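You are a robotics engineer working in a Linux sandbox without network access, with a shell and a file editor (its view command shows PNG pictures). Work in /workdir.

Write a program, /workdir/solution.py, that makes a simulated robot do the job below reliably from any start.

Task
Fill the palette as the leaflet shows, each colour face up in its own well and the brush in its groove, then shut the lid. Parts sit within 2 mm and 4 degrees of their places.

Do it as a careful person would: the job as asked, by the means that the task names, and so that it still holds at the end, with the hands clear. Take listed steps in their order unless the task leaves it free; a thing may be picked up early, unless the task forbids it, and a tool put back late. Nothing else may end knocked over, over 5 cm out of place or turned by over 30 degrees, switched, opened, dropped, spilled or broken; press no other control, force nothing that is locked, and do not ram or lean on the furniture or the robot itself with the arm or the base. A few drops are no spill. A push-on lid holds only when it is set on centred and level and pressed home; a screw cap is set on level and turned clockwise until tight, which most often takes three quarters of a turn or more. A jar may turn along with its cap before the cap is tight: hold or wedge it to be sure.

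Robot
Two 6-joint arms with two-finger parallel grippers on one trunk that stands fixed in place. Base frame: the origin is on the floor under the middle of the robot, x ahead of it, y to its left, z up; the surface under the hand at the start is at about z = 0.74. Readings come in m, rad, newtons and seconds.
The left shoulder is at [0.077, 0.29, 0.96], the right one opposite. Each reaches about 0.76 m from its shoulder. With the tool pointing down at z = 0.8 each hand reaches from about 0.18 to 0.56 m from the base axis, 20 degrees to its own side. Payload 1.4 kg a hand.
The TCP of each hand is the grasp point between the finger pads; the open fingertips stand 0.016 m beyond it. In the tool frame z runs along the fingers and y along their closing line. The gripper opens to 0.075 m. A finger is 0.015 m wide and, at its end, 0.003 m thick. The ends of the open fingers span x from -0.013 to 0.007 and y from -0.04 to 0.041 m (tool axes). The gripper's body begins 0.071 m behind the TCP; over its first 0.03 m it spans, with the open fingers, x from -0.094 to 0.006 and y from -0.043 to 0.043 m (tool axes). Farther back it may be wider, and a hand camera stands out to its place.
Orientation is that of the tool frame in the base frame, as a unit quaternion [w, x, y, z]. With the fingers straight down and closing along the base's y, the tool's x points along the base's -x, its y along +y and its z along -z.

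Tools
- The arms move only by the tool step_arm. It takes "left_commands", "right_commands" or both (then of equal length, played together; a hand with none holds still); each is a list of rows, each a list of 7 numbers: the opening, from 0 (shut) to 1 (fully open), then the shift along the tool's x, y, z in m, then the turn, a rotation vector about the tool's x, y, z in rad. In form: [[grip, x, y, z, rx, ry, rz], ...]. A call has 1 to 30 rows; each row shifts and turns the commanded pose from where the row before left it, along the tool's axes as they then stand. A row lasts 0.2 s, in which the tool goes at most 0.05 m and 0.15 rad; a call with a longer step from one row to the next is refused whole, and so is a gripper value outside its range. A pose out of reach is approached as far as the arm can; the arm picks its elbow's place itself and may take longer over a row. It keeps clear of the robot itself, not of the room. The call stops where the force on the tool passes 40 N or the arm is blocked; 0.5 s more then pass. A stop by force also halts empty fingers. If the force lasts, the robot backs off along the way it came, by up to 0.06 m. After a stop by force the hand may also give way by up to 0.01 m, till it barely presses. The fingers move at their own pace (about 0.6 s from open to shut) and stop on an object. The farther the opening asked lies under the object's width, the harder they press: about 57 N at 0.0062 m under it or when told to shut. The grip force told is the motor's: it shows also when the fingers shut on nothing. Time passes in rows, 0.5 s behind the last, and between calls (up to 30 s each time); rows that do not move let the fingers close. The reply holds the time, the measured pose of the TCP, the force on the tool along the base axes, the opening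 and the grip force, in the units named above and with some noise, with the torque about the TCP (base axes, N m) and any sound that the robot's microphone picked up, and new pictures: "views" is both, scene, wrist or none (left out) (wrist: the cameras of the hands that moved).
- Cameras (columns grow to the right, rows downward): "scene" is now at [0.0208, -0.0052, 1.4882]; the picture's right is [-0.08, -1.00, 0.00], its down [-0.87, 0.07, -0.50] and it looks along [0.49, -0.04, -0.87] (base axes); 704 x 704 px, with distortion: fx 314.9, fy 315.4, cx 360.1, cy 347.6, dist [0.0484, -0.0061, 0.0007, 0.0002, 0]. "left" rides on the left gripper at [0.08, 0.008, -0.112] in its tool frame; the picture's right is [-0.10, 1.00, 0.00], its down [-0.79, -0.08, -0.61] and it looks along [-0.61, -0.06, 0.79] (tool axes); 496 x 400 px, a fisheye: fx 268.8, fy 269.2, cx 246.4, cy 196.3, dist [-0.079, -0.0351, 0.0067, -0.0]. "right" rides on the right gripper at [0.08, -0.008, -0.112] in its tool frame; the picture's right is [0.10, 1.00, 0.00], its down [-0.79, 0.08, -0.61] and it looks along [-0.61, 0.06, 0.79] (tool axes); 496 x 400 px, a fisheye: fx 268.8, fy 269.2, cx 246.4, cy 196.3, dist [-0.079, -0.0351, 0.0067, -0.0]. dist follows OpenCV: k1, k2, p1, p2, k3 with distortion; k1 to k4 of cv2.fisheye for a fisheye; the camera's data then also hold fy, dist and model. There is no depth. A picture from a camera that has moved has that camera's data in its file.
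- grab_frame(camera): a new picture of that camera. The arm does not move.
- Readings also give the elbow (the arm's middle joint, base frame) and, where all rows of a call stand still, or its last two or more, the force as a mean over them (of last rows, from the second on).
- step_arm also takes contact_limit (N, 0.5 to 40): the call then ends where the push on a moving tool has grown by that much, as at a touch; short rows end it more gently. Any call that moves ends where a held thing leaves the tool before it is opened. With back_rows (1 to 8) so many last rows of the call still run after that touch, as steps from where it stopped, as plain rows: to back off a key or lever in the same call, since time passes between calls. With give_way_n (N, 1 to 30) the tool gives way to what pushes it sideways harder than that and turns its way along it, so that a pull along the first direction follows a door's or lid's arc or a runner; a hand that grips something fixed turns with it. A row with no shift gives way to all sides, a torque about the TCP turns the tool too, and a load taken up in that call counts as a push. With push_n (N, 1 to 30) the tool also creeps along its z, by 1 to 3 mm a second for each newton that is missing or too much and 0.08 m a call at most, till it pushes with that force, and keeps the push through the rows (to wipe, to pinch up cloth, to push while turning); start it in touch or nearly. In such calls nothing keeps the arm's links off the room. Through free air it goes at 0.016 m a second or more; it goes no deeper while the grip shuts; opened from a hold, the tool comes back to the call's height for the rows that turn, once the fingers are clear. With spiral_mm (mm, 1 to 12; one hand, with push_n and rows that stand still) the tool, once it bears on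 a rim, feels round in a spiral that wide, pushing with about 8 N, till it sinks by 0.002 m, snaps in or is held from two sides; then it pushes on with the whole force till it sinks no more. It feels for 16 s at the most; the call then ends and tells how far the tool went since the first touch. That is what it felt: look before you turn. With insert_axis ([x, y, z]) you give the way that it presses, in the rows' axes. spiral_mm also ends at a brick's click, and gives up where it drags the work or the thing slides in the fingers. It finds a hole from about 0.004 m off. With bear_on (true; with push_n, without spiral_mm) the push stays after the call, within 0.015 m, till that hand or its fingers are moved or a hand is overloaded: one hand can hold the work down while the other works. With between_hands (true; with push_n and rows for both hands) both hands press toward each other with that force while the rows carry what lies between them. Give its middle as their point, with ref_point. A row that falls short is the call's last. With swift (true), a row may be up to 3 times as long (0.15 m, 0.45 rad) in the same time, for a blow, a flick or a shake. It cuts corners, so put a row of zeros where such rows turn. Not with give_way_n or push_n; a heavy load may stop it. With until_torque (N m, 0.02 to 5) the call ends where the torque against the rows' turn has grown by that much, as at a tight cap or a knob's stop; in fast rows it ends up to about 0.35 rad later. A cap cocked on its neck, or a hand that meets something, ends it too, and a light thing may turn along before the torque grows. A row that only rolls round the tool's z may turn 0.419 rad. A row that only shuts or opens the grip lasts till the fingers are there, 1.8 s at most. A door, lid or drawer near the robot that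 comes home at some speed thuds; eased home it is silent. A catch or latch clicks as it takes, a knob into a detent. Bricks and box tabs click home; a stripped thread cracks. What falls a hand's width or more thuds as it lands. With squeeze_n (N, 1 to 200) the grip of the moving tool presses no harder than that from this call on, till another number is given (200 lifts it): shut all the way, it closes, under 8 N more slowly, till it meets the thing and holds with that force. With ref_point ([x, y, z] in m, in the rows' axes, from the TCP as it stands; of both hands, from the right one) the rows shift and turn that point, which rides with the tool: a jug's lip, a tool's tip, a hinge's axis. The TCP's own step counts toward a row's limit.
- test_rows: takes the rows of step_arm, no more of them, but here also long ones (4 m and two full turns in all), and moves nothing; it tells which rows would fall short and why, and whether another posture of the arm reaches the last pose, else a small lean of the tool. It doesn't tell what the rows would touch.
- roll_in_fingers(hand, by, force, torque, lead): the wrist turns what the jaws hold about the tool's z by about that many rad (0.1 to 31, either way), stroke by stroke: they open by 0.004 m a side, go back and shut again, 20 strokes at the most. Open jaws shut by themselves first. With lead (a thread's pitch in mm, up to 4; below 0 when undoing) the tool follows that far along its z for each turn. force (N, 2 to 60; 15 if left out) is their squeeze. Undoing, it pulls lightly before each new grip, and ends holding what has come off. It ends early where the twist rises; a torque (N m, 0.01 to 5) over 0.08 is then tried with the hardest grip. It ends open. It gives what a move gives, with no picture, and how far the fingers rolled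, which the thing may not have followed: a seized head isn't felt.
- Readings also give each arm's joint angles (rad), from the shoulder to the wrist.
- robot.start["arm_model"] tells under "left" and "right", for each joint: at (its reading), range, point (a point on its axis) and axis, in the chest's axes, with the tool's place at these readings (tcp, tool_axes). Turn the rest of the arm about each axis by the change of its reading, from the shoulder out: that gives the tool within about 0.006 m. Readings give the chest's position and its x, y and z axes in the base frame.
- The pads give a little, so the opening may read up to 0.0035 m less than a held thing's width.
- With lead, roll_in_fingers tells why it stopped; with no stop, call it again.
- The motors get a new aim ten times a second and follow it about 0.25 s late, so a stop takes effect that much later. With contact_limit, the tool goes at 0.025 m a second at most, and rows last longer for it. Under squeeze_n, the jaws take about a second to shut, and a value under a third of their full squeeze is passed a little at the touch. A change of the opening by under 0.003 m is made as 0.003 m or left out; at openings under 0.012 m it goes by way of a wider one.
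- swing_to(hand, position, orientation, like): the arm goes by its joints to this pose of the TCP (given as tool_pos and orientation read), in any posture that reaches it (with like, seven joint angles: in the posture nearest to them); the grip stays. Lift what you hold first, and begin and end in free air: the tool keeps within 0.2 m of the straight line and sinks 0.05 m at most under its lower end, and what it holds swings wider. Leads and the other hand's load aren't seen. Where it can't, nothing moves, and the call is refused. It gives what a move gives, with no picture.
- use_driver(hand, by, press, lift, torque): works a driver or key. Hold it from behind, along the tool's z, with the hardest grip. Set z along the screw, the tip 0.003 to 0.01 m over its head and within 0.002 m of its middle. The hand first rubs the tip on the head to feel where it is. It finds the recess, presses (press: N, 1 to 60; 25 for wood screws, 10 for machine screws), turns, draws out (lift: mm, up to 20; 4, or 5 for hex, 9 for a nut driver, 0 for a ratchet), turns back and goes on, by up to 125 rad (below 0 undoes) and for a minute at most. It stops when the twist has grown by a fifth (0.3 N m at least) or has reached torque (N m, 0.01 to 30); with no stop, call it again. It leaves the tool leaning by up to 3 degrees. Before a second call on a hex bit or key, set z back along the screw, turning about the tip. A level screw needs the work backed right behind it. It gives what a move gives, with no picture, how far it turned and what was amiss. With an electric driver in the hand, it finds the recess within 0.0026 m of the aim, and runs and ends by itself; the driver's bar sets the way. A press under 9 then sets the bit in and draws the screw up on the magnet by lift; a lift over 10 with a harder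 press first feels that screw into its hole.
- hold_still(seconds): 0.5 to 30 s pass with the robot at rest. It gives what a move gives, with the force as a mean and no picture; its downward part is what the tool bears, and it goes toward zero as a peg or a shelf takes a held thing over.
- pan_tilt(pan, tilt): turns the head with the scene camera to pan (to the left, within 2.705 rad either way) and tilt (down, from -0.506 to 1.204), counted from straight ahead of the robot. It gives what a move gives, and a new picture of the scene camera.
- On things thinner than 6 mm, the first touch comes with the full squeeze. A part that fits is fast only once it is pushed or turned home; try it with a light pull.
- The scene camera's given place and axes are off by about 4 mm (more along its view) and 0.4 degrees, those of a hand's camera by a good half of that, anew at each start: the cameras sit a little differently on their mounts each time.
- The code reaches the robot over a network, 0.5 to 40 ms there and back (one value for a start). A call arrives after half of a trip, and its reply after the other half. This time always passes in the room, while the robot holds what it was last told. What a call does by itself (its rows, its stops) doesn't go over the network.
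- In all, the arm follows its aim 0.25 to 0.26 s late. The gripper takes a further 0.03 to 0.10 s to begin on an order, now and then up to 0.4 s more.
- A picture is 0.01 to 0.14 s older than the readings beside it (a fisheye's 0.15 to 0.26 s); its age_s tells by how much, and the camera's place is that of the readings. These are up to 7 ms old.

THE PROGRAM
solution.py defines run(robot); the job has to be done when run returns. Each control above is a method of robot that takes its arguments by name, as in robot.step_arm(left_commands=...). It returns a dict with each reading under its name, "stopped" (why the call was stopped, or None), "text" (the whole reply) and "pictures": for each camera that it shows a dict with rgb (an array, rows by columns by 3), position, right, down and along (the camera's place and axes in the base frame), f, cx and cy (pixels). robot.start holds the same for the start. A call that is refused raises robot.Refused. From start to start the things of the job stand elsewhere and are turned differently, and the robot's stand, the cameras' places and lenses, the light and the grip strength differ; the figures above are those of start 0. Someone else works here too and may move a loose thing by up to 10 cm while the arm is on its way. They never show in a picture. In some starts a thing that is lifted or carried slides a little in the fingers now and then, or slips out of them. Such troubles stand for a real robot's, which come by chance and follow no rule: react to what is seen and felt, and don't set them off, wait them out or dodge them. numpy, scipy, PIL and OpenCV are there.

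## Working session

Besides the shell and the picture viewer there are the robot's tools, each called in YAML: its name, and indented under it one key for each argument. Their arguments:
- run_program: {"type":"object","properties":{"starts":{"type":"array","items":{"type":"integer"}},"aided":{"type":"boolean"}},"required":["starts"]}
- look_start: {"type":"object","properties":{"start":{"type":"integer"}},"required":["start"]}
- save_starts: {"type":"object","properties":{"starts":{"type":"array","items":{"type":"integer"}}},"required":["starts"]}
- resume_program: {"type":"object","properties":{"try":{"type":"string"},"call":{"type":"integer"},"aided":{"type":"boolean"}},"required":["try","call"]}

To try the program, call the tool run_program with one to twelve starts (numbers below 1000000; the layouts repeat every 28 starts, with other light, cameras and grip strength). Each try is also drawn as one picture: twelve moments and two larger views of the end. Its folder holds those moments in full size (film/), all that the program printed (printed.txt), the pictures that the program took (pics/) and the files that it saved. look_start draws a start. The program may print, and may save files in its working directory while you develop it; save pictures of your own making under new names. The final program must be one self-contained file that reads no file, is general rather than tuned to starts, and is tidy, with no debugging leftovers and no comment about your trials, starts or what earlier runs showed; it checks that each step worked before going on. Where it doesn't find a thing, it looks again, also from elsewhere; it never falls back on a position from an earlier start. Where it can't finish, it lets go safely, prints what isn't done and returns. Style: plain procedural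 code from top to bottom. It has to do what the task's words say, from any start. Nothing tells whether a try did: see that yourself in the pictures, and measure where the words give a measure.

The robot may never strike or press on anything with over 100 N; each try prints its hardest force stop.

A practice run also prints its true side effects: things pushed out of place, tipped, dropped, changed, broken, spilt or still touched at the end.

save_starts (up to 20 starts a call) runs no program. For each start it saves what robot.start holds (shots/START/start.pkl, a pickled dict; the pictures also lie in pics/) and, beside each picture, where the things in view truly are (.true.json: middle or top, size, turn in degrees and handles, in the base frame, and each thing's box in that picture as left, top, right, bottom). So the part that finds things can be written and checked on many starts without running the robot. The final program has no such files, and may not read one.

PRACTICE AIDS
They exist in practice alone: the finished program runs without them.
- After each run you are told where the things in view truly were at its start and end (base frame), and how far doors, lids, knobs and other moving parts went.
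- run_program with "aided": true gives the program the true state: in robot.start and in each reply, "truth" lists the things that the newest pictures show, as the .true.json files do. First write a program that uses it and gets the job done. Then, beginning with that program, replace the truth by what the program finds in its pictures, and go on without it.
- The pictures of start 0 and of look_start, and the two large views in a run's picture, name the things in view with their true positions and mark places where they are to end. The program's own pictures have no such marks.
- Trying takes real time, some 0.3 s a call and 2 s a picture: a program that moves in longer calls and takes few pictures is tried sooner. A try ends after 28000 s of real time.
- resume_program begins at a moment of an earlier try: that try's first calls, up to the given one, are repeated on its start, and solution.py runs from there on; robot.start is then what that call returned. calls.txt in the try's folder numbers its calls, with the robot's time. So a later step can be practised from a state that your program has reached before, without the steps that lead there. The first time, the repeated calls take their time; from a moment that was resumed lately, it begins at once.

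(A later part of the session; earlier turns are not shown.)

run_program:
  starts: [224,225,226,227,228,229,230,231,232,233,234,235]

```text
start 224: the program ran to its end; ended at 956 s after 793 calls; force stops 0; side effects: none; picture: runs/035_start224/film.png
truly, at the start (base frame, m): palette case middle [0.453, -0.021, 0.745], turned -41.0 degrees; round colour pan middle [0.416, 0.305, 0.748], turned -92.0 degrees; round colour pan middle [0.482, -0.284, 0.748], turned -84.0 degrees; round colour pan middle [0.482, 0.235, 0.748], turned -92.0 degrees; round colour pan middle [0.412, 0.169, 0.748], turned -92.0 degrees; round colour pan middle [0.414, 0.237, 0.748], turned -92.0 degrees; round colour pan middle [0.484, 0.303, 0.748], turned -92.0 degrees; round colour pan middle [0.475, -0.217, 0.748], turned -84.0 degrees; round colour pan middle [0.48, 0.167, 0.748], turned -92.0 degrees; oblong powder pan middle [0.424, -0.393, 0.748], turned -84.0 degrees; oblong powder pan middle [0.491, -0.371, 0.748], turned -84.0 degrees; double-ended brush middle [0.41, -0.266, 0.756], turned -84.0 degrees; pressed pan tray middle [0.448, 0.236, 0.745], turned -92.0 degrees; palette lid middle [0.513, 0.048, 0.81], turned to 108.7 degrees (shut 0.0, open 108.0); pan and brush tray middle [0.45, -0.305, 0.748], turned -84.0 degrees; face cloth middle [0.496, 0.466, 0.758], its own corners [[0.594, 0.554, 0.756], [0.405, 0.555, 0.747], [0.396, 0.403, 0.747], [0.594, 0.376, 0.751]], 39% lying open
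truly, at the end (base frame, m): palette case middle [0.453, -0.021, 0.745], turned -41.0 degrees; round colour pan middle [0.407, 0.066, 0.75], turned -165.0 degrees; round colour pan middle [0.438, 0.04, 0.75], turned -32.0 degrees; round colour pan middle [0.469, 0.012, 0.75], turned 129.0 degrees; round colour pan middle [0.498, -0.013, 0.75], turned -172.0 degrees; round colour pan middle [0.382, 0.035, 0.75], turned -161.0 degrees; round colour pan middle [0.411, 0.009, 0.75], turned 153.0 degrees; round colour pan middle [0.442, -0.017, 0.75], turned 54.0 degrees; round colour pan middle [0.472, -0.044, 0.75], turned -143.0 degrees; oblong powder pan middle [0.538, -0.049, 0.75], turned -41.0 degrees; oblong powder pan middle [0.513, -0.079, 0.75], turned -41.0 degrees; double-ended brush middle [0.426, -0.051, 0.751], turned 139.0 degrees; face cloth middle [0.496, 0.466, 0.758], its own corners [[0.594, 0.554, 0.756], [0.405, 0.555, 0.747], [0.396, 0.403, 0.747], [0.594, 0.376, 0.751]], 39% lying open; face cloth tray middle [0.495, 0.465, 0.76], turned -90.0 degrees; pan and brush tray middle [0.45, -0.305, 0.748], turned -84.0 degrees; pressed pan tray middle [0.448, 0.236, 0.745], turned -92.0 degrees
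truly, parts that move: palette lid turns from 0 (shut) to 108 (open) degrees: 108.7 at the start, -0 to 109.2 on the way, -0 at the end

start 225: the program ran to its end; ended at 877 s after 725 calls; force stops 0; side effects: none; picture: runs/035_start225/film.png
truly, at the start (base frame, m): palette case middle [0.466, -0.015, 0.745], turned -85.0 degrees; round colour pan middle [0.418, 0.297, 0.748], turned -88.0 degrees; round colour pan middle [0.497, -0.292, 0.748], turned -90.0 degrees; round colour pan middle [0.488, 0.231, 0.748], turned -88.0 degrees; round colour pan middle [0.423, 0.161, 0.748], turned -88.0 degrees; round colour pan middle [0.42, 0.229, 0.748], turned -88.0 degrees; round colour pan middle [0.486, 0.299, 0.748], turned -88.0 degrees; round colour pan middle [0.497, -0.225, 0.748], turned -90.0 degrees; round colour pan middle [0.491, 0.163, 0.748], turned -88.0 degrees; oblong powder pan middle [0.428, -0.395, 0.748], turned -90.0 degrees; oblong powder pan middle [0.497, -0.38, 0.748], turned -90.0 degrees; double-ended brush middle [0.427, -0.267, 0.756], turned -90.0 degrees; pressed pan tray middle [0.454, 0.23, 0.745], turned -88.0 degrees; palette lid middle [0.557, -0.007, 0.81], turned to 108.4 degrees (shut 0.0, open 108.0); pan and brush tray middle [0.463, -0.31, 0.748], turned -90.0 degrees; face cloth middle [0.496, 0.466, 0.758], its own corners [[0.594, 0.554, 0.756], [0.405, 0.555, 0.747], [0.396, 0.403, 0.747], [0.594, 0.376, 0.751]], 39% lying open
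truly, at the end (base frame, m): palette case middle [0.466, -0.015, 0.745], turned -85.0 degrees; round colour pan middle [0.493, 0.079, 0.75], turned 153.0 degrees; round colour pan middle [0.497, 0.038, 0.75], turned -83.0 degrees; round colour pan middle [0.5, -0.001, 0.75], turned -95.0 degrees; round colour pan middle [0.503, -0.041, 0.75], turned -87.0 degrees; round colour pan middle [0.453, 0.075, 0.75], turned 145.0 degrees; round colour pan middle [0.457, 0.035, 0.75], turned 158.0 degrees; round colour pan middle [0.461, -0.005, 0.75], turned 105.0 degrees; round colour pan middle [0.464, -0.045, 0.75], turned 161.0 degrees; oblong powder pan middle [0.508, -0.095, 0.75], turned -85.0 degrees; oblong powder pan middle [0.469, -0.099, 0.75], turned 95.0 degrees; double-ended brush middle [0.425, -0.02, 0.751], turned -85.0 degrees; face cloth middle [0.496, 0.466, 0.758], its own corners [[0.594, 0.554, 0.756], [0.405, 0.555, 0.747], [0.396, 0.403, 0.747], [0.594, 0.376, 0.751]], 39% lying open; face cloth tray middle [0.495, 0.465, 0.76], turned -90.0 degrees; pan and brush tray middle [0.463, -0.31, 0.748], turned -90.0 degrees; pressed pan tray middle [0.455, 0.23, 0.745], turned -88.0 degrees
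truly, parts that move: palette lid turns from 0 (shut) to 108 (open) degrees: 108.4 at the start, -0 to 109 on the way, -0 at the end

start 226: the program ran to its end; ended at 1052 s after 856 calls; force stops 0; side effects: none; picture: runs/035_start226/film.png
truly, at the start (base frame, m): palette case middle [0.478, 0.01, 0.745], turned -3.0 degrees; round colour pan middle [0.459, 0.268, 0.748], turned -83.0 degrees; round colour pan middle [0.546, -0.293, 0.748], turned -98.0 degrees; round colour pan middle [0.535, 0.21, 0.748], turned -83.0 degrees; round colour pan middle [0.476, 0.134, 0.748], turned -83.0 degrees; round colour pan middle [0.467, 0.201, 0.748], turned -83.0 degrees; round colour pan middle [0.526, 0.277, 0.748], turned -83.0 degrees; round colour pan middle [0.569, -0.229, 0.748], turned 58.0 degrees; round colour pan middle [0.543, 0.142, 0.748], turned -83.0 degrees; oblong powder pan middle [0.464, -0.386, 0.748], turned -98.0 degrees; oblong powder pan middle [0.534, -0.38, 0.748], turned -98.0 degrees; double-ended brush middle [0.48, -0.259, 0.756], turned -98.0 degrees; palette lid middle [0.482, 0.102, 0.81], turned to 108.7 degrees (shut 0.0, open 108.0); pressed pan tray middle [0.501, 0.205, 0.745], turned -83.0 degrees; pan and brush tray middle [0.51, -0.306, 0.748], turned -98.0 degrees; face cloth middle [0.546, 0.466, 0.758], its own corners [[0.644, 0.554, 0.756], [0.455, 0.555, 0.747], [0.446, 0.403, 0.747], [0.644, 0.376, 0.751]], 39% lying open
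truly, at the end (base frame, m): palette case middle [0.444, 0.009, 0.745], turned -2.0 degrees; round colour pan middle [0.353, 0.046, 0.75], turned -141.0 degrees; round colour pan middle [0.393, 0.045, 0.75], turned -7.0 degrees; round colour pan middle [0.433, 0.044, 0.75], turned 102.0 degrees; round colour pan middle [0.473, 0.043, 0.75], turned 100.0 degrees; round colour pan middle [0.353, 0.007, 0.75], turned -96.0 degrees; round colour pan middle [0.392, 0.005, 0.75], turned -174.0 degrees; round colour pan middle [0.432, 0.003, 0.75], turned 49.0 degrees; round colour pan middle [0.472, 0.003, 0.75], turned -176.0 degrees; oblong powder pan middle [0.527, 0.041, 0.75], turned -2.0 degrees; oblong powder pan middle [0.526, 0.002, 0.75], turned 178.0 degrees; double-ended brush middle [0.444, -0.033, 0.751], turned 179.0 degrees; face cloth middle [0.546, 0.466, 0.758], its own corners [[0.644, 0.554, 0.756], [0.455, 0.555, 0.747], [0.446, 0.403, 0.747], [0.644, 0.376, 0.751]], 39% lying open; face cloth tray middle [0.545, 0.465, 0.76], turned -90.0 degrees; pan and brush tray middle [0.51, -0.306, 0.748], turned -98.0 degrees; pressed pan tray middle [0.501, 0.205, 0.745], turned -83.0 degrees
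truly, parts that move: palette lid turns from 0 (shut) to 108 (open) degrees: 108.7 at the start, -0 to 110 on the way, -0 at the end

start 227: the program ran to its end; ended at 1147 s after 930 calls; force stops 0; side effects: none; picture: runs/035_start227/film.png
truly, at the start (base frame, m): palette case middle [0.489, 0.101, 0.745], turned 22.0 degrees; round colour pan middle [0.469, 0.44, 0.748], turned -88.0 degrees; round colour pan middle [0.547, -0.138, 0.748], turned -86.0 degrees; round colour pan middle [0.539, 0.374, 0.748], turned -88.0 degrees; round colour pan middle [0.474, 0.304, 0.748], turned -88.0 degrees; round colour pan middle [0.471, 0.372, 0.748], turned -88.0 degrees; round colour pan middle [0.537, 0.442, 0.748], turned -88.0 degrees; round colour pan middle [0.542, -0.071, 0.748], turned -86.0 degrees; round colour pan middle [0.541, 0.306, 0.748], turned -88.0 degrees; oblong powder pan middle [0.485, -0.245, 0.748], turned -86.0 degrees; oblong powder pan middle [0.553, -0.225, 0.748], turned -86.0 degrees; double-ended brush middle [0.475, -0.118, 0.756], turned -86.0 degrees; palette lid middle [0.454, 0.185, 0.81], turned to 108.7 degrees (shut 0.0, open 108.0); pressed pan tray middle [0.505, 0.373, 0.745], turned -88.0 degrees; pan and brush tray middle [0.514, -0.158, 0.748], turned -86.0 degrees; face cloth middle [0.546, 0.616, 0.758], its own corners [[0.644, 0.704, 0.756], [0.455, 0.705, 0.747], [0.446, 0.553, 0.747], [0.644, 0.526, 0.751]], 39% lying open
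truly, at the end (base frame, m): palette case middle [0.489, 0.101, 0.745], turned 22.0 degrees; round colour pan middle [0.391, 0.099, 0.75], turned 175.0 degrees; round colour pan middle [0.427, 0.114, 0.75], turned -124.0 degrees; round colour pan middle [0.465, 0.129, 0.75], turned 100.0 degrees; round colour pan middle [0.502, 0.144, 0.75], turned -103.0 degrees; round colour pan middle [0.406, 0.061, 0.75], turned -98.0 degrees; round colour pan middle [0.443, 0.077, 0.75], turned 150.0 degrees; round colour pan middle [0.481, 0.092, 0.75], turned -179.0 degrees; round colour pan middle [0.517, 0.108, 0.75], turned -93.0 degrees; oblong powder pan middle [0.552, 0.164, 0.75], turned 22.0 degrees; oblong powder pan middle [0.567, 0.128, 0.75], turned -158.0 degrees; double-ended brush middle [0.506, 0.063, 0.751], turned -158.0 degrees; pressed pan tray middle [0.505, 0.373, 0.745], turned -88.0 degrees; face cloth middle [0.546, 0.616, 0.758], its own corners [[0.644, 0.704, 0.756], [0.455, 0.705, 0.747], [0.446, 0.553, 0.747], [0.644, 0.526, 0.751]], 39% lying open; face cloth tray middle [0.545, 0.615, 0.76], turned -90.0 degrees; pan and brush tray middle [0.514, -0.158, 0.748], turned -86.0 degrees
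truly, parts that move: palette lid turns from 0 (shut) to 108 (open) degrees: 108.7 at the start, -0 to 109.2 on the way, -0 at the end

start 228: the program ran to its end; ended at 1229 s after 949 calls; force stops 0; side effects: none; picture: runs/035_start228/film.png
truly, at the start (base frame, m): palette case middle [0.549, -0.081, 0.745], turned -82.0 degrees; round colour pan middle [0.471, 0.254, 0.748], turned -86.0 degrees; round colour pan middle [0.554, -0.337, 0.748], turned -90.0 degrees; round colour pan middle [0.543, 0.19, 0.748], turned -86.0 degrees; round colour pan middle [0.48, 0.118, 0.748], turned -86.0 degrees; round colour pan middle [0.476, 0.186, 0.748], turned -86.0 degrees; round colour pan middle [0.539, 0.258, 0.748], turned -86.0 degrees; round colour pan middle [0.558, -0.254, 0.748], turned -109.0 degrees; round colour pan middle [0.548, 0.123, 0.748], turned -86.0 degrees; oblong powder pan middle [0.485, -0.44, 0.748], turned -90.0 degrees; oblong powder pan middle [0.554, -0.425, 0.748], turned -90.0 degrees; double-ended brush middle [0.484, -0.312, 0.756], turned -90.0 degrees; pressed pan tray middle [0.51, 0.188, 0.745], turned -86.0 degrees; face cloth middle [0.546, 0.416, 0.758], its own corners [[0.644, 0.504, 0.756], [0.455, 0.505, 0.747], [0.446, 0.353, 0.747], [0.644, 0.326, 0.751]], 39% lying open; face cloth tray middle [0.545, 0.415, 0.76], turned -90.0 degrees; palette lid middle [0.639, -0.068, 0.81], turned to 108.7 degrees (shut 0.0, open 108.0)
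truly, at the end (base frame, m): palette case middle [0.509, -0.085, 0.745], turned -82.0 degrees; round colour pan middle [0.531, 0.009, 0.75], turned -55.0 degrees; round colour pan middle [0.536, -0.03, 0.75], turned -77.0 degrees; round colour pan middle [0.542, -0.07, 0.75], turned -104.0 degrees; round colour pan middle [0.547, -0.11, 0.75], turned -116.0 degrees; round colour pan middle [0.491, 0.004, 0.75], turned -139.0 degrees; round colour pan middle [0.497, -0.036, 0.75], turned 100.0 degrees; round colour pan middle [0.502, -0.075, 0.75], turned 117.0 degrees; round colour pan middle [0.508, -0.114, 0.75], turned 7.0 degrees; oblong powder pan middle [0.554, -0.162, 0.75], turned -82.0 degrees; oblong powder pan middle [0.515, -0.168, 0.75], turned -83.0 degrees; double-ended brush middle [0.468, -0.092, 0.751], turned -83.0 degrees; pan and brush tray middle [0.52, -0.355, 0.748], turned -90.0 degrees; face cloth middle [0.546, 0.416, 0.758], its own corners [[0.644, 0.504, 0.756], [0.455, 0.505, 0.747], [0.446, 0.353, 0.747], [0.644, 0.326, 0.751]], 39% lying open; face cloth tray middle [0.545, 0.415, 0.76], turned -90.0 degrees; pressed pan tray middle [0.51, 0.188, 0.745], turned -86.0 degrees
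truly, parts that move: palette lid turns from 0 (shut) to 108 (open) degrees: 108.7 at the start, -0 to 110 on the way, -0 at the end

start 229: the program ran to its end; ended at 1008 s after 831 calls; force stops 0; side effects: none; picture: runs/035_start229/film.png
truly, at the start (base frame, m): palette case middle [0.416, -0.126, 0.745], turned -142.0 degrees; round colour pan middle [0.44, 0.206, 0.748], turned -93.0 degrees; round colour pan middle [0.506, -0.397, 0.748], turned -90.0 degrees; round colour pan middle [0.505, 0.135, 0.748], turned -93.0 degrees; round colour pan middle [0.433, 0.07, 0.748], turned -93.0 degrees; round colour pan middle [0.437, 0.138, 0.748], turned -93.0 degrees; round colour pan middle [0.508, 0.203, 0.748], turned -93.0 degrees; round colour pan middle [0.506, -0.33, 0.748], turned -90.0 degrees; round colour pan middle [0.501, 0.067, 0.748], turned -93.0 degrees; oblong powder pan middle [0.437, -0.5, 0.748], turned -90.0 degrees; oblong powder pan middle [0.506, -0.485, 0.748], turned -90.0 degrees; double-ended brush middle [0.436, -0.372, 0.756], turned -90.0 degrees; palette lid middle [0.472, -0.198, 0.81], turned to 108.7 degrees (shut 0.0, open 108.0); face cloth middle [0.496, 0.366, 0.758], its own corners [[0.594, 0.454, 0.756], [0.405, 0.455, 0.747], [0.396, 0.303, 0.747], [0.594, 0.276, 0.751]], 39% lying open; face cloth tray middle [0.495, 0.365, 0.76], turned -90.0 degrees; pan and brush tray middle [0.472, -0.415, 0.748], turned -90.0 degrees
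truly, at the end (base frame, m): palette case middle [0.416, -0.126, 0.745], turned -142.0 degrees; round colour pan middle [0.509, -0.097, 0.75], turned 70.0 degrees; round colour pan middle [0.477, -0.122, 0.75], turned 123.0 degrees; round colour pan middle [0.447, -0.146, 0.75], turned -151.0 degrees; round colour pan middle [0.414, -0.172, 0.75], turned -150.0 degrees; round colour pan middle [0.485, -0.067, 0.75], turned -128.0 degrees; round colour pan middle [0.453, -0.091, 0.75], turned -93.0 degrees; round colour pan middle [0.422, -0.115, 0.75], turned 37.0 degrees; round colour pan middle [0.39, -0.139, 0.75], turned 150.0 degrees; oblong powder pan middle [0.373, -0.205, 0.75], turned -142.0 degrees; oblong powder pan middle [0.347, -0.174, 0.75], turned 38.0 degrees; double-ended brush middle [0.392, -0.093, 0.751], turned 38.0 degrees; pan and brush tray middle [0.472, -0.415, 0.748], turned -90.0 degrees; face cloth middle [0.496, 0.366, 0.758], its own corners [[0.594, 0.454, 0.756], [0.405, 0.455, 0.747], [0.396, 0.303, 0.747], [0.594, 0.276, 0.751]], 39% lying open; face cloth tray middle [0.495, 0.365, 0.76], turned -90.0 degrees; palette lid middle [0.415, -0.124, 0.759], turned to -0.0 degrees (shut 0.0, open 108.0)
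truly, parts that move: palette lid turns from 0 (shut) to 108 (open) degrees: 108.7 at the start, -0 to 109.2 on the way, -0 at the end

start 230: the program ran to its end; ended at 907 s after 769 calls; force stops 0; side effects: none; picture: runs/035_start230/film.png
truly, at the start (base frame, m): palette case middle [0.451, 0.071, 0.745], turned -78.0 degrees; round colour pan middle [0.417, 0.387, 0.748], turned -89.0 degrees; round colour pan middle [0.494, -0.195, 0.748], turned -86.0 degrees; round colour pan middle [0.486, 0.32, 0.748], turned -89.0 degrees; round colour pan middle [0.419, 0.251, 0.748], turned -89.0 degrees; round colour pan middle [0.418, 0.319, 0.748], turned -89.0 degrees; round colour pan middle [0.485, 0.388, 0.748], turned -89.0 degrees; round colour pan middle [0.49, -0.128, 0.748], turned -86.0 degrees; round colour pan middle [0.487, 0.252, 0.748], turned -89.0 degrees; oblong powder pan middle [0.432, -0.302, 0.748], turned -86.0 degrees; oblong powder pan middle [0.5, -0.282, 0.748], turned -86.0 degrees; double-ended brush middle [0.423, -0.174, 0.756], turned -86.0 degrees; pressed pan tray middle [0.452, 0.319, 0.745], turned -89.0 degrees; palette lid middle [0.54, 0.09, 0.81], turned to 108.7 degrees (shut 0.0, open 108.0); pan and brush tray middle [0.461, -0.215, 0.748], turned -86.0 degrees; face cloth middle [0.496, 0.566, 0.758], its own corners [[0.594, 0.654, 0.756], [0.405, 0.655, 0.747], [0.396, 0.503, 0.747], [0.594, 0.476, 0.751]], 39% lying open
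truly, at the end (base frame, m): palette case middle [0.451, 0.071, 0.745], turned -78.0 degrees; round colour pan middle [0.466, 0.167, 0.75], turned 147.0 degrees; round colour pan middle [0.475, 0.128, 0.75], turned -34.0 degrees; round colour pan middle [0.483, 0.089, 0.75], turned -85.0 degrees; round colour pan middle [0.492, 0.05, 0.75], turned -72.0 degrees; round colour pan middle [0.427, 0.16, 0.75], turned 158.0 degrees; round colour pan middle [0.436, 0.119, 0.75], turned 135.0 degrees; round colour pan middle [0.444, 0.08, 0.75], turned -62.0 degrees; round colour pan middle [0.452, 0.041, 0.75], turned 96.0 degrees; oblong powder pan middle [0.502, -0.002, 0.75], turned -78.0 degrees; oblong powder pan middle [0.464, -0.011, 0.75], turned -78.0 degrees; double-ended brush middle [0.411, 0.061, 0.751], turned -79.0 degrees; pressed pan tray middle [0.452, 0.319, 0.745], turned -89.0 degrees; face cloth middle [0.496, 0.566, 0.758], its own corners [[0.594, 0.654, 0.756], [0.405, 0.655, 0.747], [0.396, 0.503, 0.747], [0.594, 0.476, 0.751]], 39% lying open; face cloth tray middle [0.495, 0.565, 0.76], turned -90.0 degrees; pan and brush tray middle [0.462, -0.215, 0.748], turned -86.0 degrees
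truly, parts that move: palette lid turns from 0 (shut) to 108 (open) degrees: 108.7 at the start, -0 to 109.2 on the way, -0 at the end

start 231: the program ran to its end; ended at 888 s after 733 calls; force stops 0; side effects: none; picture: runs/035_start231/film.png
truly, at the start (base frame, m): palette case middle [0.482, -0.014, 0.745], turned -85.0 degrees; round colour pan middle [0.418, 0.309, 0.748], turned -86.0 degrees; round colour pan middle [0.492, -0.306, 0.748], turned -85.0 degrees; round colour pan middle [0.491, 0.246, 0.748], turned -86.0 degrees; round colour pan middle [0.428, 0.173, 0.748], turned -86.0 degrees; round colour pan middle [0.423, 0.241, 0.748], turned -86.0 degrees; round colour pan middle [0.486, 0.314, 0.748], turned -86.0 degrees; round colour pan middle [0.45, -0.228, 0.748], turned 96.0 degrees; round colour pan middle [0.496, 0.178, 0.748], turned -86.0 degrees; oblong powder pan middle [0.433, -0.415, 0.748], turned -85.0 degrees; oblong powder pan middle [0.5, -0.393, 0.748], turned -85.0 degrees; double-ended brush middle [0.42, -0.287, 0.756], turned -85.0 degrees; pressed pan tray middle [0.457, 0.244, 0.745], turned -86.0 degrees; pan and brush tray middle [0.46, -0.327, 0.748], turned -85.0 degrees; palette lid middle [0.572, -0.006, 0.81], turned to 108.4 degrees (shut 0.0, open 108.0)
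truly, at the end (base frame, m): palette case middle [0.482, -0.014, 0.745], turned -85.0 degrees; round colour pan middle [0.509, 0.08, 0.75], turned 137.0 degrees; round colour pan middle [0.513, 0.04, 0.75], turned -51.0 degrees; round colour pan middle [0.516, 0.0, 0.75], turned -112.0 degrees; round colour pan middle [0.519, -0.04, 0.75], turned -79.0 degrees; round colour pan middle [0.47, 0.077, 0.75], turned -163.0 degrees; round colour pan middle [0.473, 0.037, 0.75], turned 85.0 degrees; round colour pan middle [0.476, -0.003, 0.75], turned -85.0 degrees; round colour pan middle [0.48, -0.043, 0.75], turned 150.0 degrees; oblong powder pan middle [0.523, -0.093, 0.75], turned -86.0 degrees; oblong powder pan middle [0.484, -0.097, 0.75], turned 95.0 degrees; double-ended brush middle [0.44, -0.019, 0.751], turned -85.0 degrees; face cloth middle [0.496, 0.466, 0.758], its own corners [[0.594, 0.554, 0.756], [0.405, 0.555, 0.747], [0.396, 0.403, 0.747], [0.594, 0.376, 0.751]], 39% lying open; face cloth tray middle [0.495, 0.465, 0.76], turned -90.0 degrees; pan and brush tray middle [0.459, -0.327, 0.748], turned -84.0 degrees; pressed pan tray middle [0.457, 0.243, 0.745], turned -86.0 degrees
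truly, parts that move: palette lid turns from 0 (shut) to 108 (open) degrees: 108.4 at the start, -0 to 108.9 on the way, -0 at the end

start 232: the program ran to its end; ended at 937 s after 763 calls; force stops 0; side effects: none; picture: runs/035_start232/film.png
truly, at the start (base frame, m): palette case middle [0.466, 0.033, 0.745], turned -17.0 degrees; round colour pan middle [0.41, 0.397, 0.748], turned -86.0 degrees; round colour pan middle [0.5, -0.201, 0.748], turned -86.0 degrees; round colour pan middle [0.482, 0.334, 0.748], turned -86.0 degrees; round colour pan middle [0.419, 0.262, 0.748], turned -86.0 degrees; round colour pan middle [0.414, 0.33, 0.748], turned -86.0 degrees; round colour pan middle [0.478, 0.402, 0.748], turned -86.0 degrees; round colour pan middle [0.495, -0.134, 0.748], turned -86.0 degrees; round colour pan middle [0.486, 0.266, 0.748], turned -86.0 degrees; oblong powder pan middle [0.437, -0.308, 0.748], turned -86.0 degrees; oblong powder pan middle [0.505, -0.288, 0.748], turned -86.0 degrees; double-ended brush middle [0.428, -0.18, 0.756], turned -86.0 degrees; face cloth middle [0.496, 0.566, 0.758], its own corners [[0.594, 0.654, 0.756], [0.405, 0.655, 0.747], [0.396, 0.503, 0.747], [0.594, 0.476, 0.751]], 39% lying open; face cloth tray middle [0.495, 0.565, 0.76], turned -90.0 degrees; pan and brush tray middle [0.467, -0.221, 0.748], turned -86.0 degrees; pressed pan tray middle [0.448, 0.332, 0.745], turned -86.0 degrees
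truly, at the end (base frame, m): palette case middle [0.466, 0.033, 0.745], turned -17.0 degrees; round colour pan middle [0.388, 0.093, 0.75], turned -141.0 degrees; round colour pan middle [0.428, 0.081, 0.75], turned -14.0 degrees; round colour pan middle [0.466, 0.069, 0.75], turned 152.0 degrees; round colour pan middle [0.503, 0.058, 0.75], turned -8.0 degrees; round colour pan middle [0.377, 0.054, 0.75], turned -136.0 degrees; round colour pan middle [0.416, 0.042, 0.75], turned -133.0 degrees; round colour pan middle [0.454, 0.031, 0.75], turned 97.0 degrees; round colour pan middle [0.492, 0.019, 0.75], turned -10.0 degrees; oblong powder pan middle [0.555, 0.042, 0.75], turned -17.0 degrees; oblong powder pan middle [0.543, 0.005, 0.75], turned 163.0 degrees; double-ended brush middle [0.455, -0.007, 0.751], turned 164.0 degrees; pressed pan tray middle [0.448, 0.332, 0.745], turned -86.0 degrees; face cloth middle [0.496, 0.566, 0.758], its own corners [[0.594, 0.654, 0.756], [0.405, 0.655, 0.747], [0.396, 0.503, 0.747], [0.594, 0.476, 0.751]], 39% lying open; face cloth tray middle [0.495, 0.565, 0.76], turned -90.0 degrees; pan and brush tray middle [0.467, -0.221, 0.748], turned -86.0 degrees
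truly, parts that move: palette lid turns from 0 (shut) to 108 (open) degrees: 108.7 at the start, -0 to 109.2 on the way, -0 at the end

start 233: the program ran to its end; ended at 1152 s after 939 calls; force stops 0; side effects: none; picture: runs/035_start233/film.png
truly, at the start (base frame, m): palette case middle [0.523, -0.091, 0.745], turned -143.0 degrees; round colour pan middle [0.419, 0.251, 0.748], turned -95.0 degrees; round colour pan middle [0.503, -0.349, 0.748], turned -89.0 degrees; round colour pan middle [0.48, 0.178, 0.748], turned -95.0 degrees; round colour pan middle [0.406, 0.116, 0.748], turned -95.0 degrees; round colour pan middle [0.413, 0.184, 0.748], turned -95.0 degrees; round colour pan middle [0.486, 0.245, 0.748], turned -95.0 degrees; round colour pan middle [0.502, -0.282, 0.748], turned -89.0 degrees; round colour pan middle [0.474, 0.11, 0.748], turned -95.0 degrees; oblong powder pan middle [0.436, -0.453, 0.748], turned -89.0 degrees; oblong powder pan middle [0.505, -0.437, 0.748], turned -89.0 degrees; double-ended brush middle [0.433, -0.325, 0.756], turned -89.0 degrees; palette lid middle [0.578, -0.164, 0.81], turned to 108.7 degrees (shut 0.0, open 108.0); pan and brush tray middle [0.469, -0.367, 0.748], turned -89.0 degrees; face cloth middle [0.496, 0.416, 0.758], its own corners [[0.594, 0.504, 0.756], [0.405, 0.505, 0.747], [0.396, 0.353, 0.747], [0.594, 0.326, 0.751]], 39% lying open; face cloth tray middle [0.495, 0.415, 0.76], turned -90.0 degrees
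truly, at the end (base frame, m): palette case middle [0.483, -0.094, 0.745], turned -143.0 degrees; round colour pan middle [0.577, -0.068, 0.75], turned -79.0 degrees; round colour pan middle [0.545, -0.092, 0.75], turned -139.0 degrees; round colour pan middle [0.513, -0.116, 0.75], turned 35.0 degrees; round colour pan middle [0.481, -0.14, 0.75], turned -147.0 degrees; round colour pan middle [0.553, -0.037, 0.75], turned -125.0 degrees; round colour pan middle [0.521, -0.06, 0.75], turned 115.0 degrees; round colour pan middle [0.488, -0.084, 0.75], turned 38.0 degrees; round colour pan middle [0.456, -0.108, 0.75], turned -78.0 degrees; oblong powder pan middle [0.437, -0.172, 0.75], turned 36.0 degrees; oblong powder pan middle [0.413, -0.141, 0.75], turned 37.0 degrees; double-ended brush middle [0.459, -0.059, 0.751], turned -143.0 degrees; face cloth middle [0.496, 0.416, 0.758], its own corners [[0.594, 0.504, 0.756], [0.405, 0.505, 0.747], [0.396, 0.353, 0.747], [0.594, 0.326, 0.751]], 39% lying open; pan and brush tray middle [0.469, -0.367, 0.748], turned -89.0 degrees; face cloth tray middle [0.495, 0.415, 0.76], turned -90.0 degrees; pressed pan tray middle [0.446, 0.181, 0.745], turned -95.0 degrees
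truly, parts that move: palette lid turns from 0 (shut) to 108 (open) degrees: 108.7 at the start, -0 to 110 on the way, -0 at the end

start 234: the program ran to its end; ended at 1128 s after 939 calls; force stops 0; side effects: none; picture: runs/035_start234/film.png
truly, at the start (base frame, m): palette case middle [0.478, 0.019, 0.745], turned 1.0 degrees; round colour pan middle [0.468, 0.354, 0.748], turned -88.0 degrees; round colour pan middle [0.548, -0.24, 0.748], turned -88.0 degrees; round colour pan middle [0.537, 0.288, 0.748], turned -88.0 degrees; round colour pan middle [0.471, 0.218, 0.748], turned -88.0 degrees; round colour pan middle [0.469, 0.286, 0.748], turned -88.0 degrees; round colour pan middle [0.535, 0.356, 0.748], turned -88.0 degrees; round colour pan middle [0.526, -0.182, 0.748], turned 167.0 degrees; round colour pan middle [0.539, 0.22, 0.748], turned -88.0 degrees; oblong powder pan middle [0.482, -0.345, 0.748], turned -88.0 degrees; oblong powder pan middle [0.55, -0.328, 0.748], turned -88.0 degrees; double-ended brush middle [0.477, -0.217, 0.756], turned -88.0 degrees; palette lid middle [0.476, 0.11, 0.81], turned to 108.7 degrees (shut 0.0, open 108.0); pressed pan tray middle [0.503, 0.287, 0.745], turned -88.0 degrees; pan and brush tray middle [0.514, -0.259, 0.748], turned -88.0 degrees; face cloth middle [0.546, 0.516, 0.758], its own corners [[0.644, 0.604, 0.756], [0.455, 0.605, 0.747], [0.446, 0.453, 0.747], [0.644, 0.426, 0.751]], 39% lying open
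truly, at the end (base frame, m): palette case middle [0.44, 0.016, 0.745], turned 2.0 degrees; round colour pan middle [0.348, 0.047, 0.75], turned -131.0 degrees; round colour pan middle [0.388, 0.048, 0.75], turned 8.0 degrees; round colour pan middle [0.428, 0.05, 0.75], turned -80.0 degrees; round colour pan middle [0.467, 0.052, 0.75], turned -169.0 degrees; round colour pan middle [0.349, 0.006, 0.75], turned -130.0 degrees; round colour pan middle [0.389, 0.009, 0.75], turned 162.0 degrees; round colour pan middle [0.429, 0.011, 0.75], turned 158.0 degrees; round colour pan middle [0.469, 0.013, 0.75], turned -68.0 degrees; oblong powder pan middle [0.522, 0.055, 0.75], turned -178.0 degrees; oblong powder pan middle [0.523, 0.015, 0.75], turned 2.0 degrees; double-ended brush middle [0.441, -0.025, 0.751], turned -178.0 degrees; face cloth middle [0.546, 0.516, 0.758], its own corners [[0.644, 0.604, 0.756], [0.455, 0.605, 0.747], [0.446, 0.453, 0.747], [0.644, 0.426, 0.751]], 39% lying open; face cloth tray middle [0.545, 0.515, 0.76], turned -90.0 degrees; pressed pan tray middle [0.503, 0.287, 0.745], turned -88.0 degrees; pan and brush tray middle [0.514, -0.259, 0.748], turned -88.0 degrees
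truly, parts that move: palette lid turns from 0 (shut) to 108 (open) degrees: 108.7 at the start, -0 to 110 on the way, -0 at the end

start 235: the program ran to its end; ended at 1249 s after 1113 calls; force stops 0; side effects: none; picture: runs/035_start235/film.png
truly, at the start (base frame, m): palette case middle [0.541, 0.064, 0.745], turned -41.0 degrees; round colour pan middle [0.431, 0.414, 0.748], turned -95.0 degrees; round colour pan middle [0.504, -0.187, 0.748], turned -90.0 degrees; round colour pan middle [0.492, 0.34, 0.748], turned -95.0 degrees; round colour pan middle [0.418, 0.279, 0.748], turned -95.0 degrees; round colour pan middle [0.424, 0.347, 0.748], turned -95.0 degrees; round colour pan middle [0.499, 0.408, 0.748], turned -95.0 degrees; round colour pan middle [0.504, -0.12, 0.748], turned -90.0 degrees; round colour pan middle [0.486, 0.272, 0.748], turned -95.0 degrees; oblong powder pan middle [0.435, -0.29, 0.748], turned -90.0 degrees; oblong powder pan middle [0.504, -0.275, 0.748], turned -90.0 degrees; double-ended brush middle [0.434, -0.162, 0.756], turned -90.0 degrees; pressed pan tray middle [0.458, 0.343, 0.745], turned -95.0 degrees; pan and brush tray middle [0.47, -0.205, 0.748], turned -90.0 degrees; palette lid middle [0.601, 0.133, 0.81], turned to 108.7 degrees (shut 0.0, open 108.0); face cloth middle [0.496, 0.566, 0.758], its own corners [[0.594, 0.654, 0.756], [0.405, 0.655, 0.747], [0.396, 0.503, 0.747], [0.594, 0.476, 0.751]], 39% lying open
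truly, at the end (base frame, m): palette case middle [0.501, 0.063, 0.745], turned -42.0 degrees; round colour pan middle [0.456, 0.15, 0.75], turned -171.0 degrees; round colour pan middle [0.486, 0.122, 0.75], turned -47.0 degrees; round colour pan middle [0.516, 0.097, 0.75], turned 98.0 degrees; round colour pan middle [0.546, 0.07, 0.75], turned -78.0 degrees; round colour pan middle [0.43, 0.12, 0.75], turned -156.0 degrees; round colour pan middle [0.459, 0.093, 0.75], turned 164.0 degrees; round colour pan middle [0.489, 0.066, 0.75], turned -77.0 degrees; round colour pan middle [0.519, 0.04, 0.75], turned -173.0 degrees; oblong powder pan middle [0.586, 0.033, 0.75], turned -42.0 degrees; oblong powder pan middle [0.559, 0.004, 0.75], turned -42.0 degrees; double-ended brush middle [0.475, 0.031, 0.751], turned -42.0 degrees; pressed pan tray middle [0.458, 0.343, 0.745], turned -95.0 degrees; face cloth middle [0.496, 0.566, 0.758], its own corners [[0.594, 0.654, 0.756], [0.405, 0.655, 0.747], [0.396, 0.503, 0.747], [0.594, 0.476, 0.751]], 39% lying open; face cloth tray middle [0.495, 0.565, 0.76], turned -90.0 degrees; pan and brush tray middle [0.47, -0.205, 0.748], turned -90.0 degrees
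truly, parts that move: palette lid turns from 0 (shut) to 108 (open) degrees: 108.7 at the start, -0 to 110 on the way, -0 at the end
```

```bash
cd /workdir && ls && ls runs | tail -5 && grep -E "MOVED|SLIP|NO |BAD|  ! " runs/035*/dev.txt 2>/dev/null | grep -v "heard: click" | head -40; wc -c runs/035*/printed.txt
```

```text
__pycache__
build.py
dev
old
pics
runs
shots
solution.py
src
start0
view
035_start232
035_start233
035_start234
035_start235
solution_015.py
runs/035_start227/dev.txt:#206    ! 1003.6 right stopped in row 2 (right hand): the held thing left the tool; the commanded pose is now the measured one []
runs/035_start234/dev.txt:#181 BAD GRIP 0.0
0 runs/035_start224/printed.txt
0 runs/035_start225/printed.txt
0 runs/035_start226/printed.txt
0 runs/035_start227/printed.txt
0 runs/035_start228/printed.txt
0 runs/035_start229/printed.txt
0 runs/035_start230/printed.txt
0 runs/035_start231/printed.txt
0 runs/035_start232/printed.txt
0 runs/035_start233/printed.txt
0 runs/035_start234/printed.txt
0 runs/035_start235/printed.txt
0 total
```

```bash
cd /workdir && cat build.py && wc -l src/*.py
```

```text
import glob,sys,re
extra=[a for a in sys.argv[1:] if a.endswith('.py')]
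final='final' in sys.argv
s='\n\n'.join(open(f).read() for f in sorted(glob.glob('/workdir/src/*.py'))+extra)
if final:
    s='\n'.join(l for l in s.split('\n') if not l.rstrip().endswith('#DEV')).rstrip()+'\n'
    s=re.sub(r'\n{4,}','\n\n\n',s)
open('/workdir/solution.py','w').write(s); compile(s,'solution.py','exec'); print(len(s.split('\n')),'lines')
  162 src/a_head.py
  425 src/b_see.py
  317 src/c_plan.py
  188 src/d_move.py
  321 src/e_look.py
  412 src/f_job.py
   37 src/z_dev.py
 1862 total
```

```bash
cd /workdir && grep -n -B14 -A25 "held thing left" runs/035_start227/dev.txt | cut -c1-220; echo -------; grep -n -B14 -A20 "BAD GRIP" runs/035_start234/dev.txt | cut -c1-220
```

```text
196-#194 swept (-9.2 -0.7 3.2|-0 1 -1) (-9.3 0.1 1.7|0 1 -2) (-6.2 1.8 -2.6|-1 -1 1) (-5.8 1.3 -2.7|-0 -2 3) (-6.2 -0.0 -0.9|1 -1 3) (-5.0 -0.6 0.5|1 -1 3) (-3.2 0.9 1.1|2 -2 2) (-0.3 0.1 0.8|1 -2 1) (0.3 0.1 1.2|2 -2 0)
197-#195 push cream [-1. -0. -0.] 4.0 cost 5.3 [0.58 0.17 0.76 0.66 0.53 0.02] askew -165
198-#196 watch 0.76 0.77
199-#197 spot case 0.61
200-#200 pushed (-12.7 -0.3 -0.5|-1 1 1) (-12.4 0.4 -0.9|1 0 1) (-10.2 -0.2 -2.9|1 1 4) (-9.6 -0.6 -3.4|1 1 7) (-9.4 -0.5 -3.6|2 2 7) (-8.8 -0.3 -3.2|2 2 7) (-8.0 0.1 -3.2|1 2 7) (-7.0 -0.7 -2.7|1 2 6) (-6.1 0.2 -3.1|1 2
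201-#201 seated? cream 1.00 [-0.72 0.24 1.18 | 0.6 -0.1 0.2] pinned [0.05 0.25] 
202-#202 head brush 0.82 [ 0.482 -0.122]
203-#202 == brush right turn 0.0 lean 0 stop [7.3 3.1 0.5]
204-#203 spot brush 0.97
205-#203 skew [0.70 9.67 4.44 | 0.1 2.2 -4.0] aim [ 0.48 -0.12  0.8   1.7  -0.    0.  ]
206-#205 round [0.4 0.2 0.9] [4, 4]
207-#206 shut 0.0083 [-0.32 0.00 -0.67 | 0.0 -0.7 0.0] range 0.7
208-#206 spot cost 1.2 0.0 0.3 left
209-#206 set down at [ 0.3  -0.08  0.74  0.52 -0.01 -0.  ]
210:#206    ! 1003.6 right stopped in row 2 (right hand): the held thing left the tool; the commanded pose is now the measured one []
211-#208 head brush 0.99 [ 0.318 -0.092]
212-#208 == brush left turn 0.0 lean 15  [1.6 0.7 0.5]
213-#209 spot brush 0.89
214-#209 skew [0.80 2.04 -10.23 | -0.0 -1.0 1.4] aim [ 0.32 -0.09  0.8   0.39  0.26  0.  ]
215-#211 round [ 0.4  1.3 -0.9] [5, 5]
216-#212 shut 0.0085 [-0.93 0.00 0.70 | 0.0 0.8 0.0] range 0.4
217-#213 watch 0.73 0.72
218-#214 watch 0.77 0.77
219-#215 watch 0.81 0.82
220-#216 case skew [-9.85 4.69 2.11 | 1.3 0.2 1.6] 0.98 aim [0.51 0.06 0.78 0.41 0.28 0.02] cost 0.5
221-#219 laid [0. 0. 0.] [1. 0. 0.] [-4.12 0.02 2.07 | 0.3 0.2 0.2] tip 2.7 range -0.5 share 0.98 room 81 [6, 2, 6]
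222-#220 released 
223-#221 push brush [1. 0. 0.] 4.0 cost 0.1 [ 0.44  0.04  0.76 -1.15  0.07 -0.  ] askew -90
224-#222 watch 0.86 0.86
225-#223 watch 0.86 0.85
226-#227 pushed (-14.1 0.2 -0.3|1 -0 1) (-13.0 -0.2 -1.2|2 0 2) (-11.1 -0.7 -1.2|2 1 3) (-9.0 -2.2 -0.1|2 3 3) (-7.0 -1.5 -0.0|2 3 3) (-4.4 0.6 -0.3|1 2 3) (-2.2 0.6 1.3|1 2 2) (-0.6 0.5 1.0|1 2 1) (1.4 0.4 0.7|1 2 0) 
227-#228 seated? brush 0.96 [2.29 -1.37 -0.00 | 0.0 0.0 -0.5] eye [ -38. -158.  138.] 0.95 
228-#230 lid left 4.1 [ 0.45  0.21  0.85 -0.22  0.44  0.  ]
229-#231    ! 1139.5 left None ['heard: click']
230-#231 pressed [-4.1  2.5  9.3] heard: click
231-#232 case at [0.487 0.097] 22.0
-------
181-#162 watch 0.77 0.76
182-#163 case skew [-3.25 3.35 3.32 | 1.6 -1.1 -4.3] 0.93 aim [ 0.52 -0.01  0.79 -0.06  0.44 -0.02] cost 1.1
183-#167 laid [0. 1. 0.] [1. 0. 0.] [-3.95 -3.70 0.34 | -0.1 0.2 -0.2] tip 1.1 range 2.4 share 0.88 room 47 [3, 4, 5]
184-#168 released 
185-#169 swept (-8.5 -0.0 -3.3|0 3 -6) (-8.7 -0.1 -3.0|1 3 -4) (-7.0 1.2 -3.1|-0 1 -2) (-7.0 2.5 -1.8|0 -1 -1) (-6.4 -0.3 0.3|1 0 -2) (-5.7 -0.6 0.5|2 1 -2) (-3.2 1.9 -1.3|1 -1 -1) (-0.9 0.4 -1.3|1 -1 0) (-0.0 -0.6 0.7|2
186-#170 push yellow [1. 0. 0.] 4.0 cost 1.7 [ 0.49  0.01  0.76 -0.06  0.36  0.03] askew 0
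187-#174 pushed (-13.1 0.1 -0.7|-2 0 -1) (-11.7 -0.1 -0.6|-1 0 -0) (-10.3 -1.9 0.2|-0 2 -1) (-8.0 -0.2 0.2|-1 2 -1) (-6.5 -0.3 -0.2|-0 2 -1) (-4.0 -1.0 0.5|-1 3 -1) (-2.3 0.1 0.7|-0 3 -2) (-1.0 -0.0 -0.3|0 3 -1) (1.3 0.3
188-#175 seated? yellow 1.00 [2.10 0.61 -1.67 | -0.0 -0.4 0.3] pinned [0.54 0.59] 
189-#176 head cream 0.91 [ 0.484 -0.34 ]
190-#176 == cream right turn 1.6 lean 0 stop [16.7  0.1  8.7]
191-#177 spot cream 0.97
192-#177 skew [6.01 -5.33 0.64 | -2.0 -0.1 4.7] aim [ 0.48 -0.34  0.79 -0.   -0.    0.  ]
193-#179 touch [0.78 1.07 -0.26 | -0.6 1.4 0.7] F 3.1 cmd [-0.2 -0.6 -7.3]
194-#180 round [ 1.7 -0.5  0. ] [5, 8]
195:#181 BAD GRIP 0.0
196-#182 head cream 1.01 [ 0.484 -0.34 ]
197-#182 == cream right turn 0.0 lean 0 stop [16.8  0.4  8.7]
198-#183 spot cream 0.97
199-#183 skew [0.28 -6.15 2.36 | -1.3 2.2 4.7] aim [ 0.48 -0.34  0.79 -1.57 -0.    0.  ]
200-#185 touch [1.64 0.68 -1.88 | -0.3 0.1 -0.3] F 3.2 cmd [-1.3 -0.1 -7. ]
201-#186 round [-0.2  1.6 -0.9] [5, 3]
202-#187 shut 0.029 [-0.16 0.00 0.84 | 0.0 -0.6 0.0] range -2.0
203-#187 spot cost 2.6 0.0 0.6 left
204-#187 set down at [ 0.29 -0.14  0.74  0.52 -0.01  0.  ]
205-#189 head cream 0.72 [ 0.289 -0.135]
206-#189 == cream left turn 0.0 lean 20  [9.8 0.2 8.7]
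207-#190 spot cream 0.92
208-#190 skew [15.03 19.14 3.94 | 2.4 -0.6 -2.0] aim [ 0.29 -0.13  0.79 -2.75  0.35  0.  ]
209-#192 touch [-1.15 -0.42 0.83 | -1.5 0.3 0.2] F 3.2 cmd [-2.8  0.4 -9.4]
210-#193 round [ 0.5 -0.5  0.6] [6, 7]
211-#194 shut 0.029 [-1.32 0.00 0.94 | 0.0 0.5 0.0] range -0.1
212-#195 watch 0.74 0.73
213-#196 watch 0.77 0.77
214-#197 watch 0.82 0.81
215-#198 FIT cream 1 [0.81 0.97 0.84]
```

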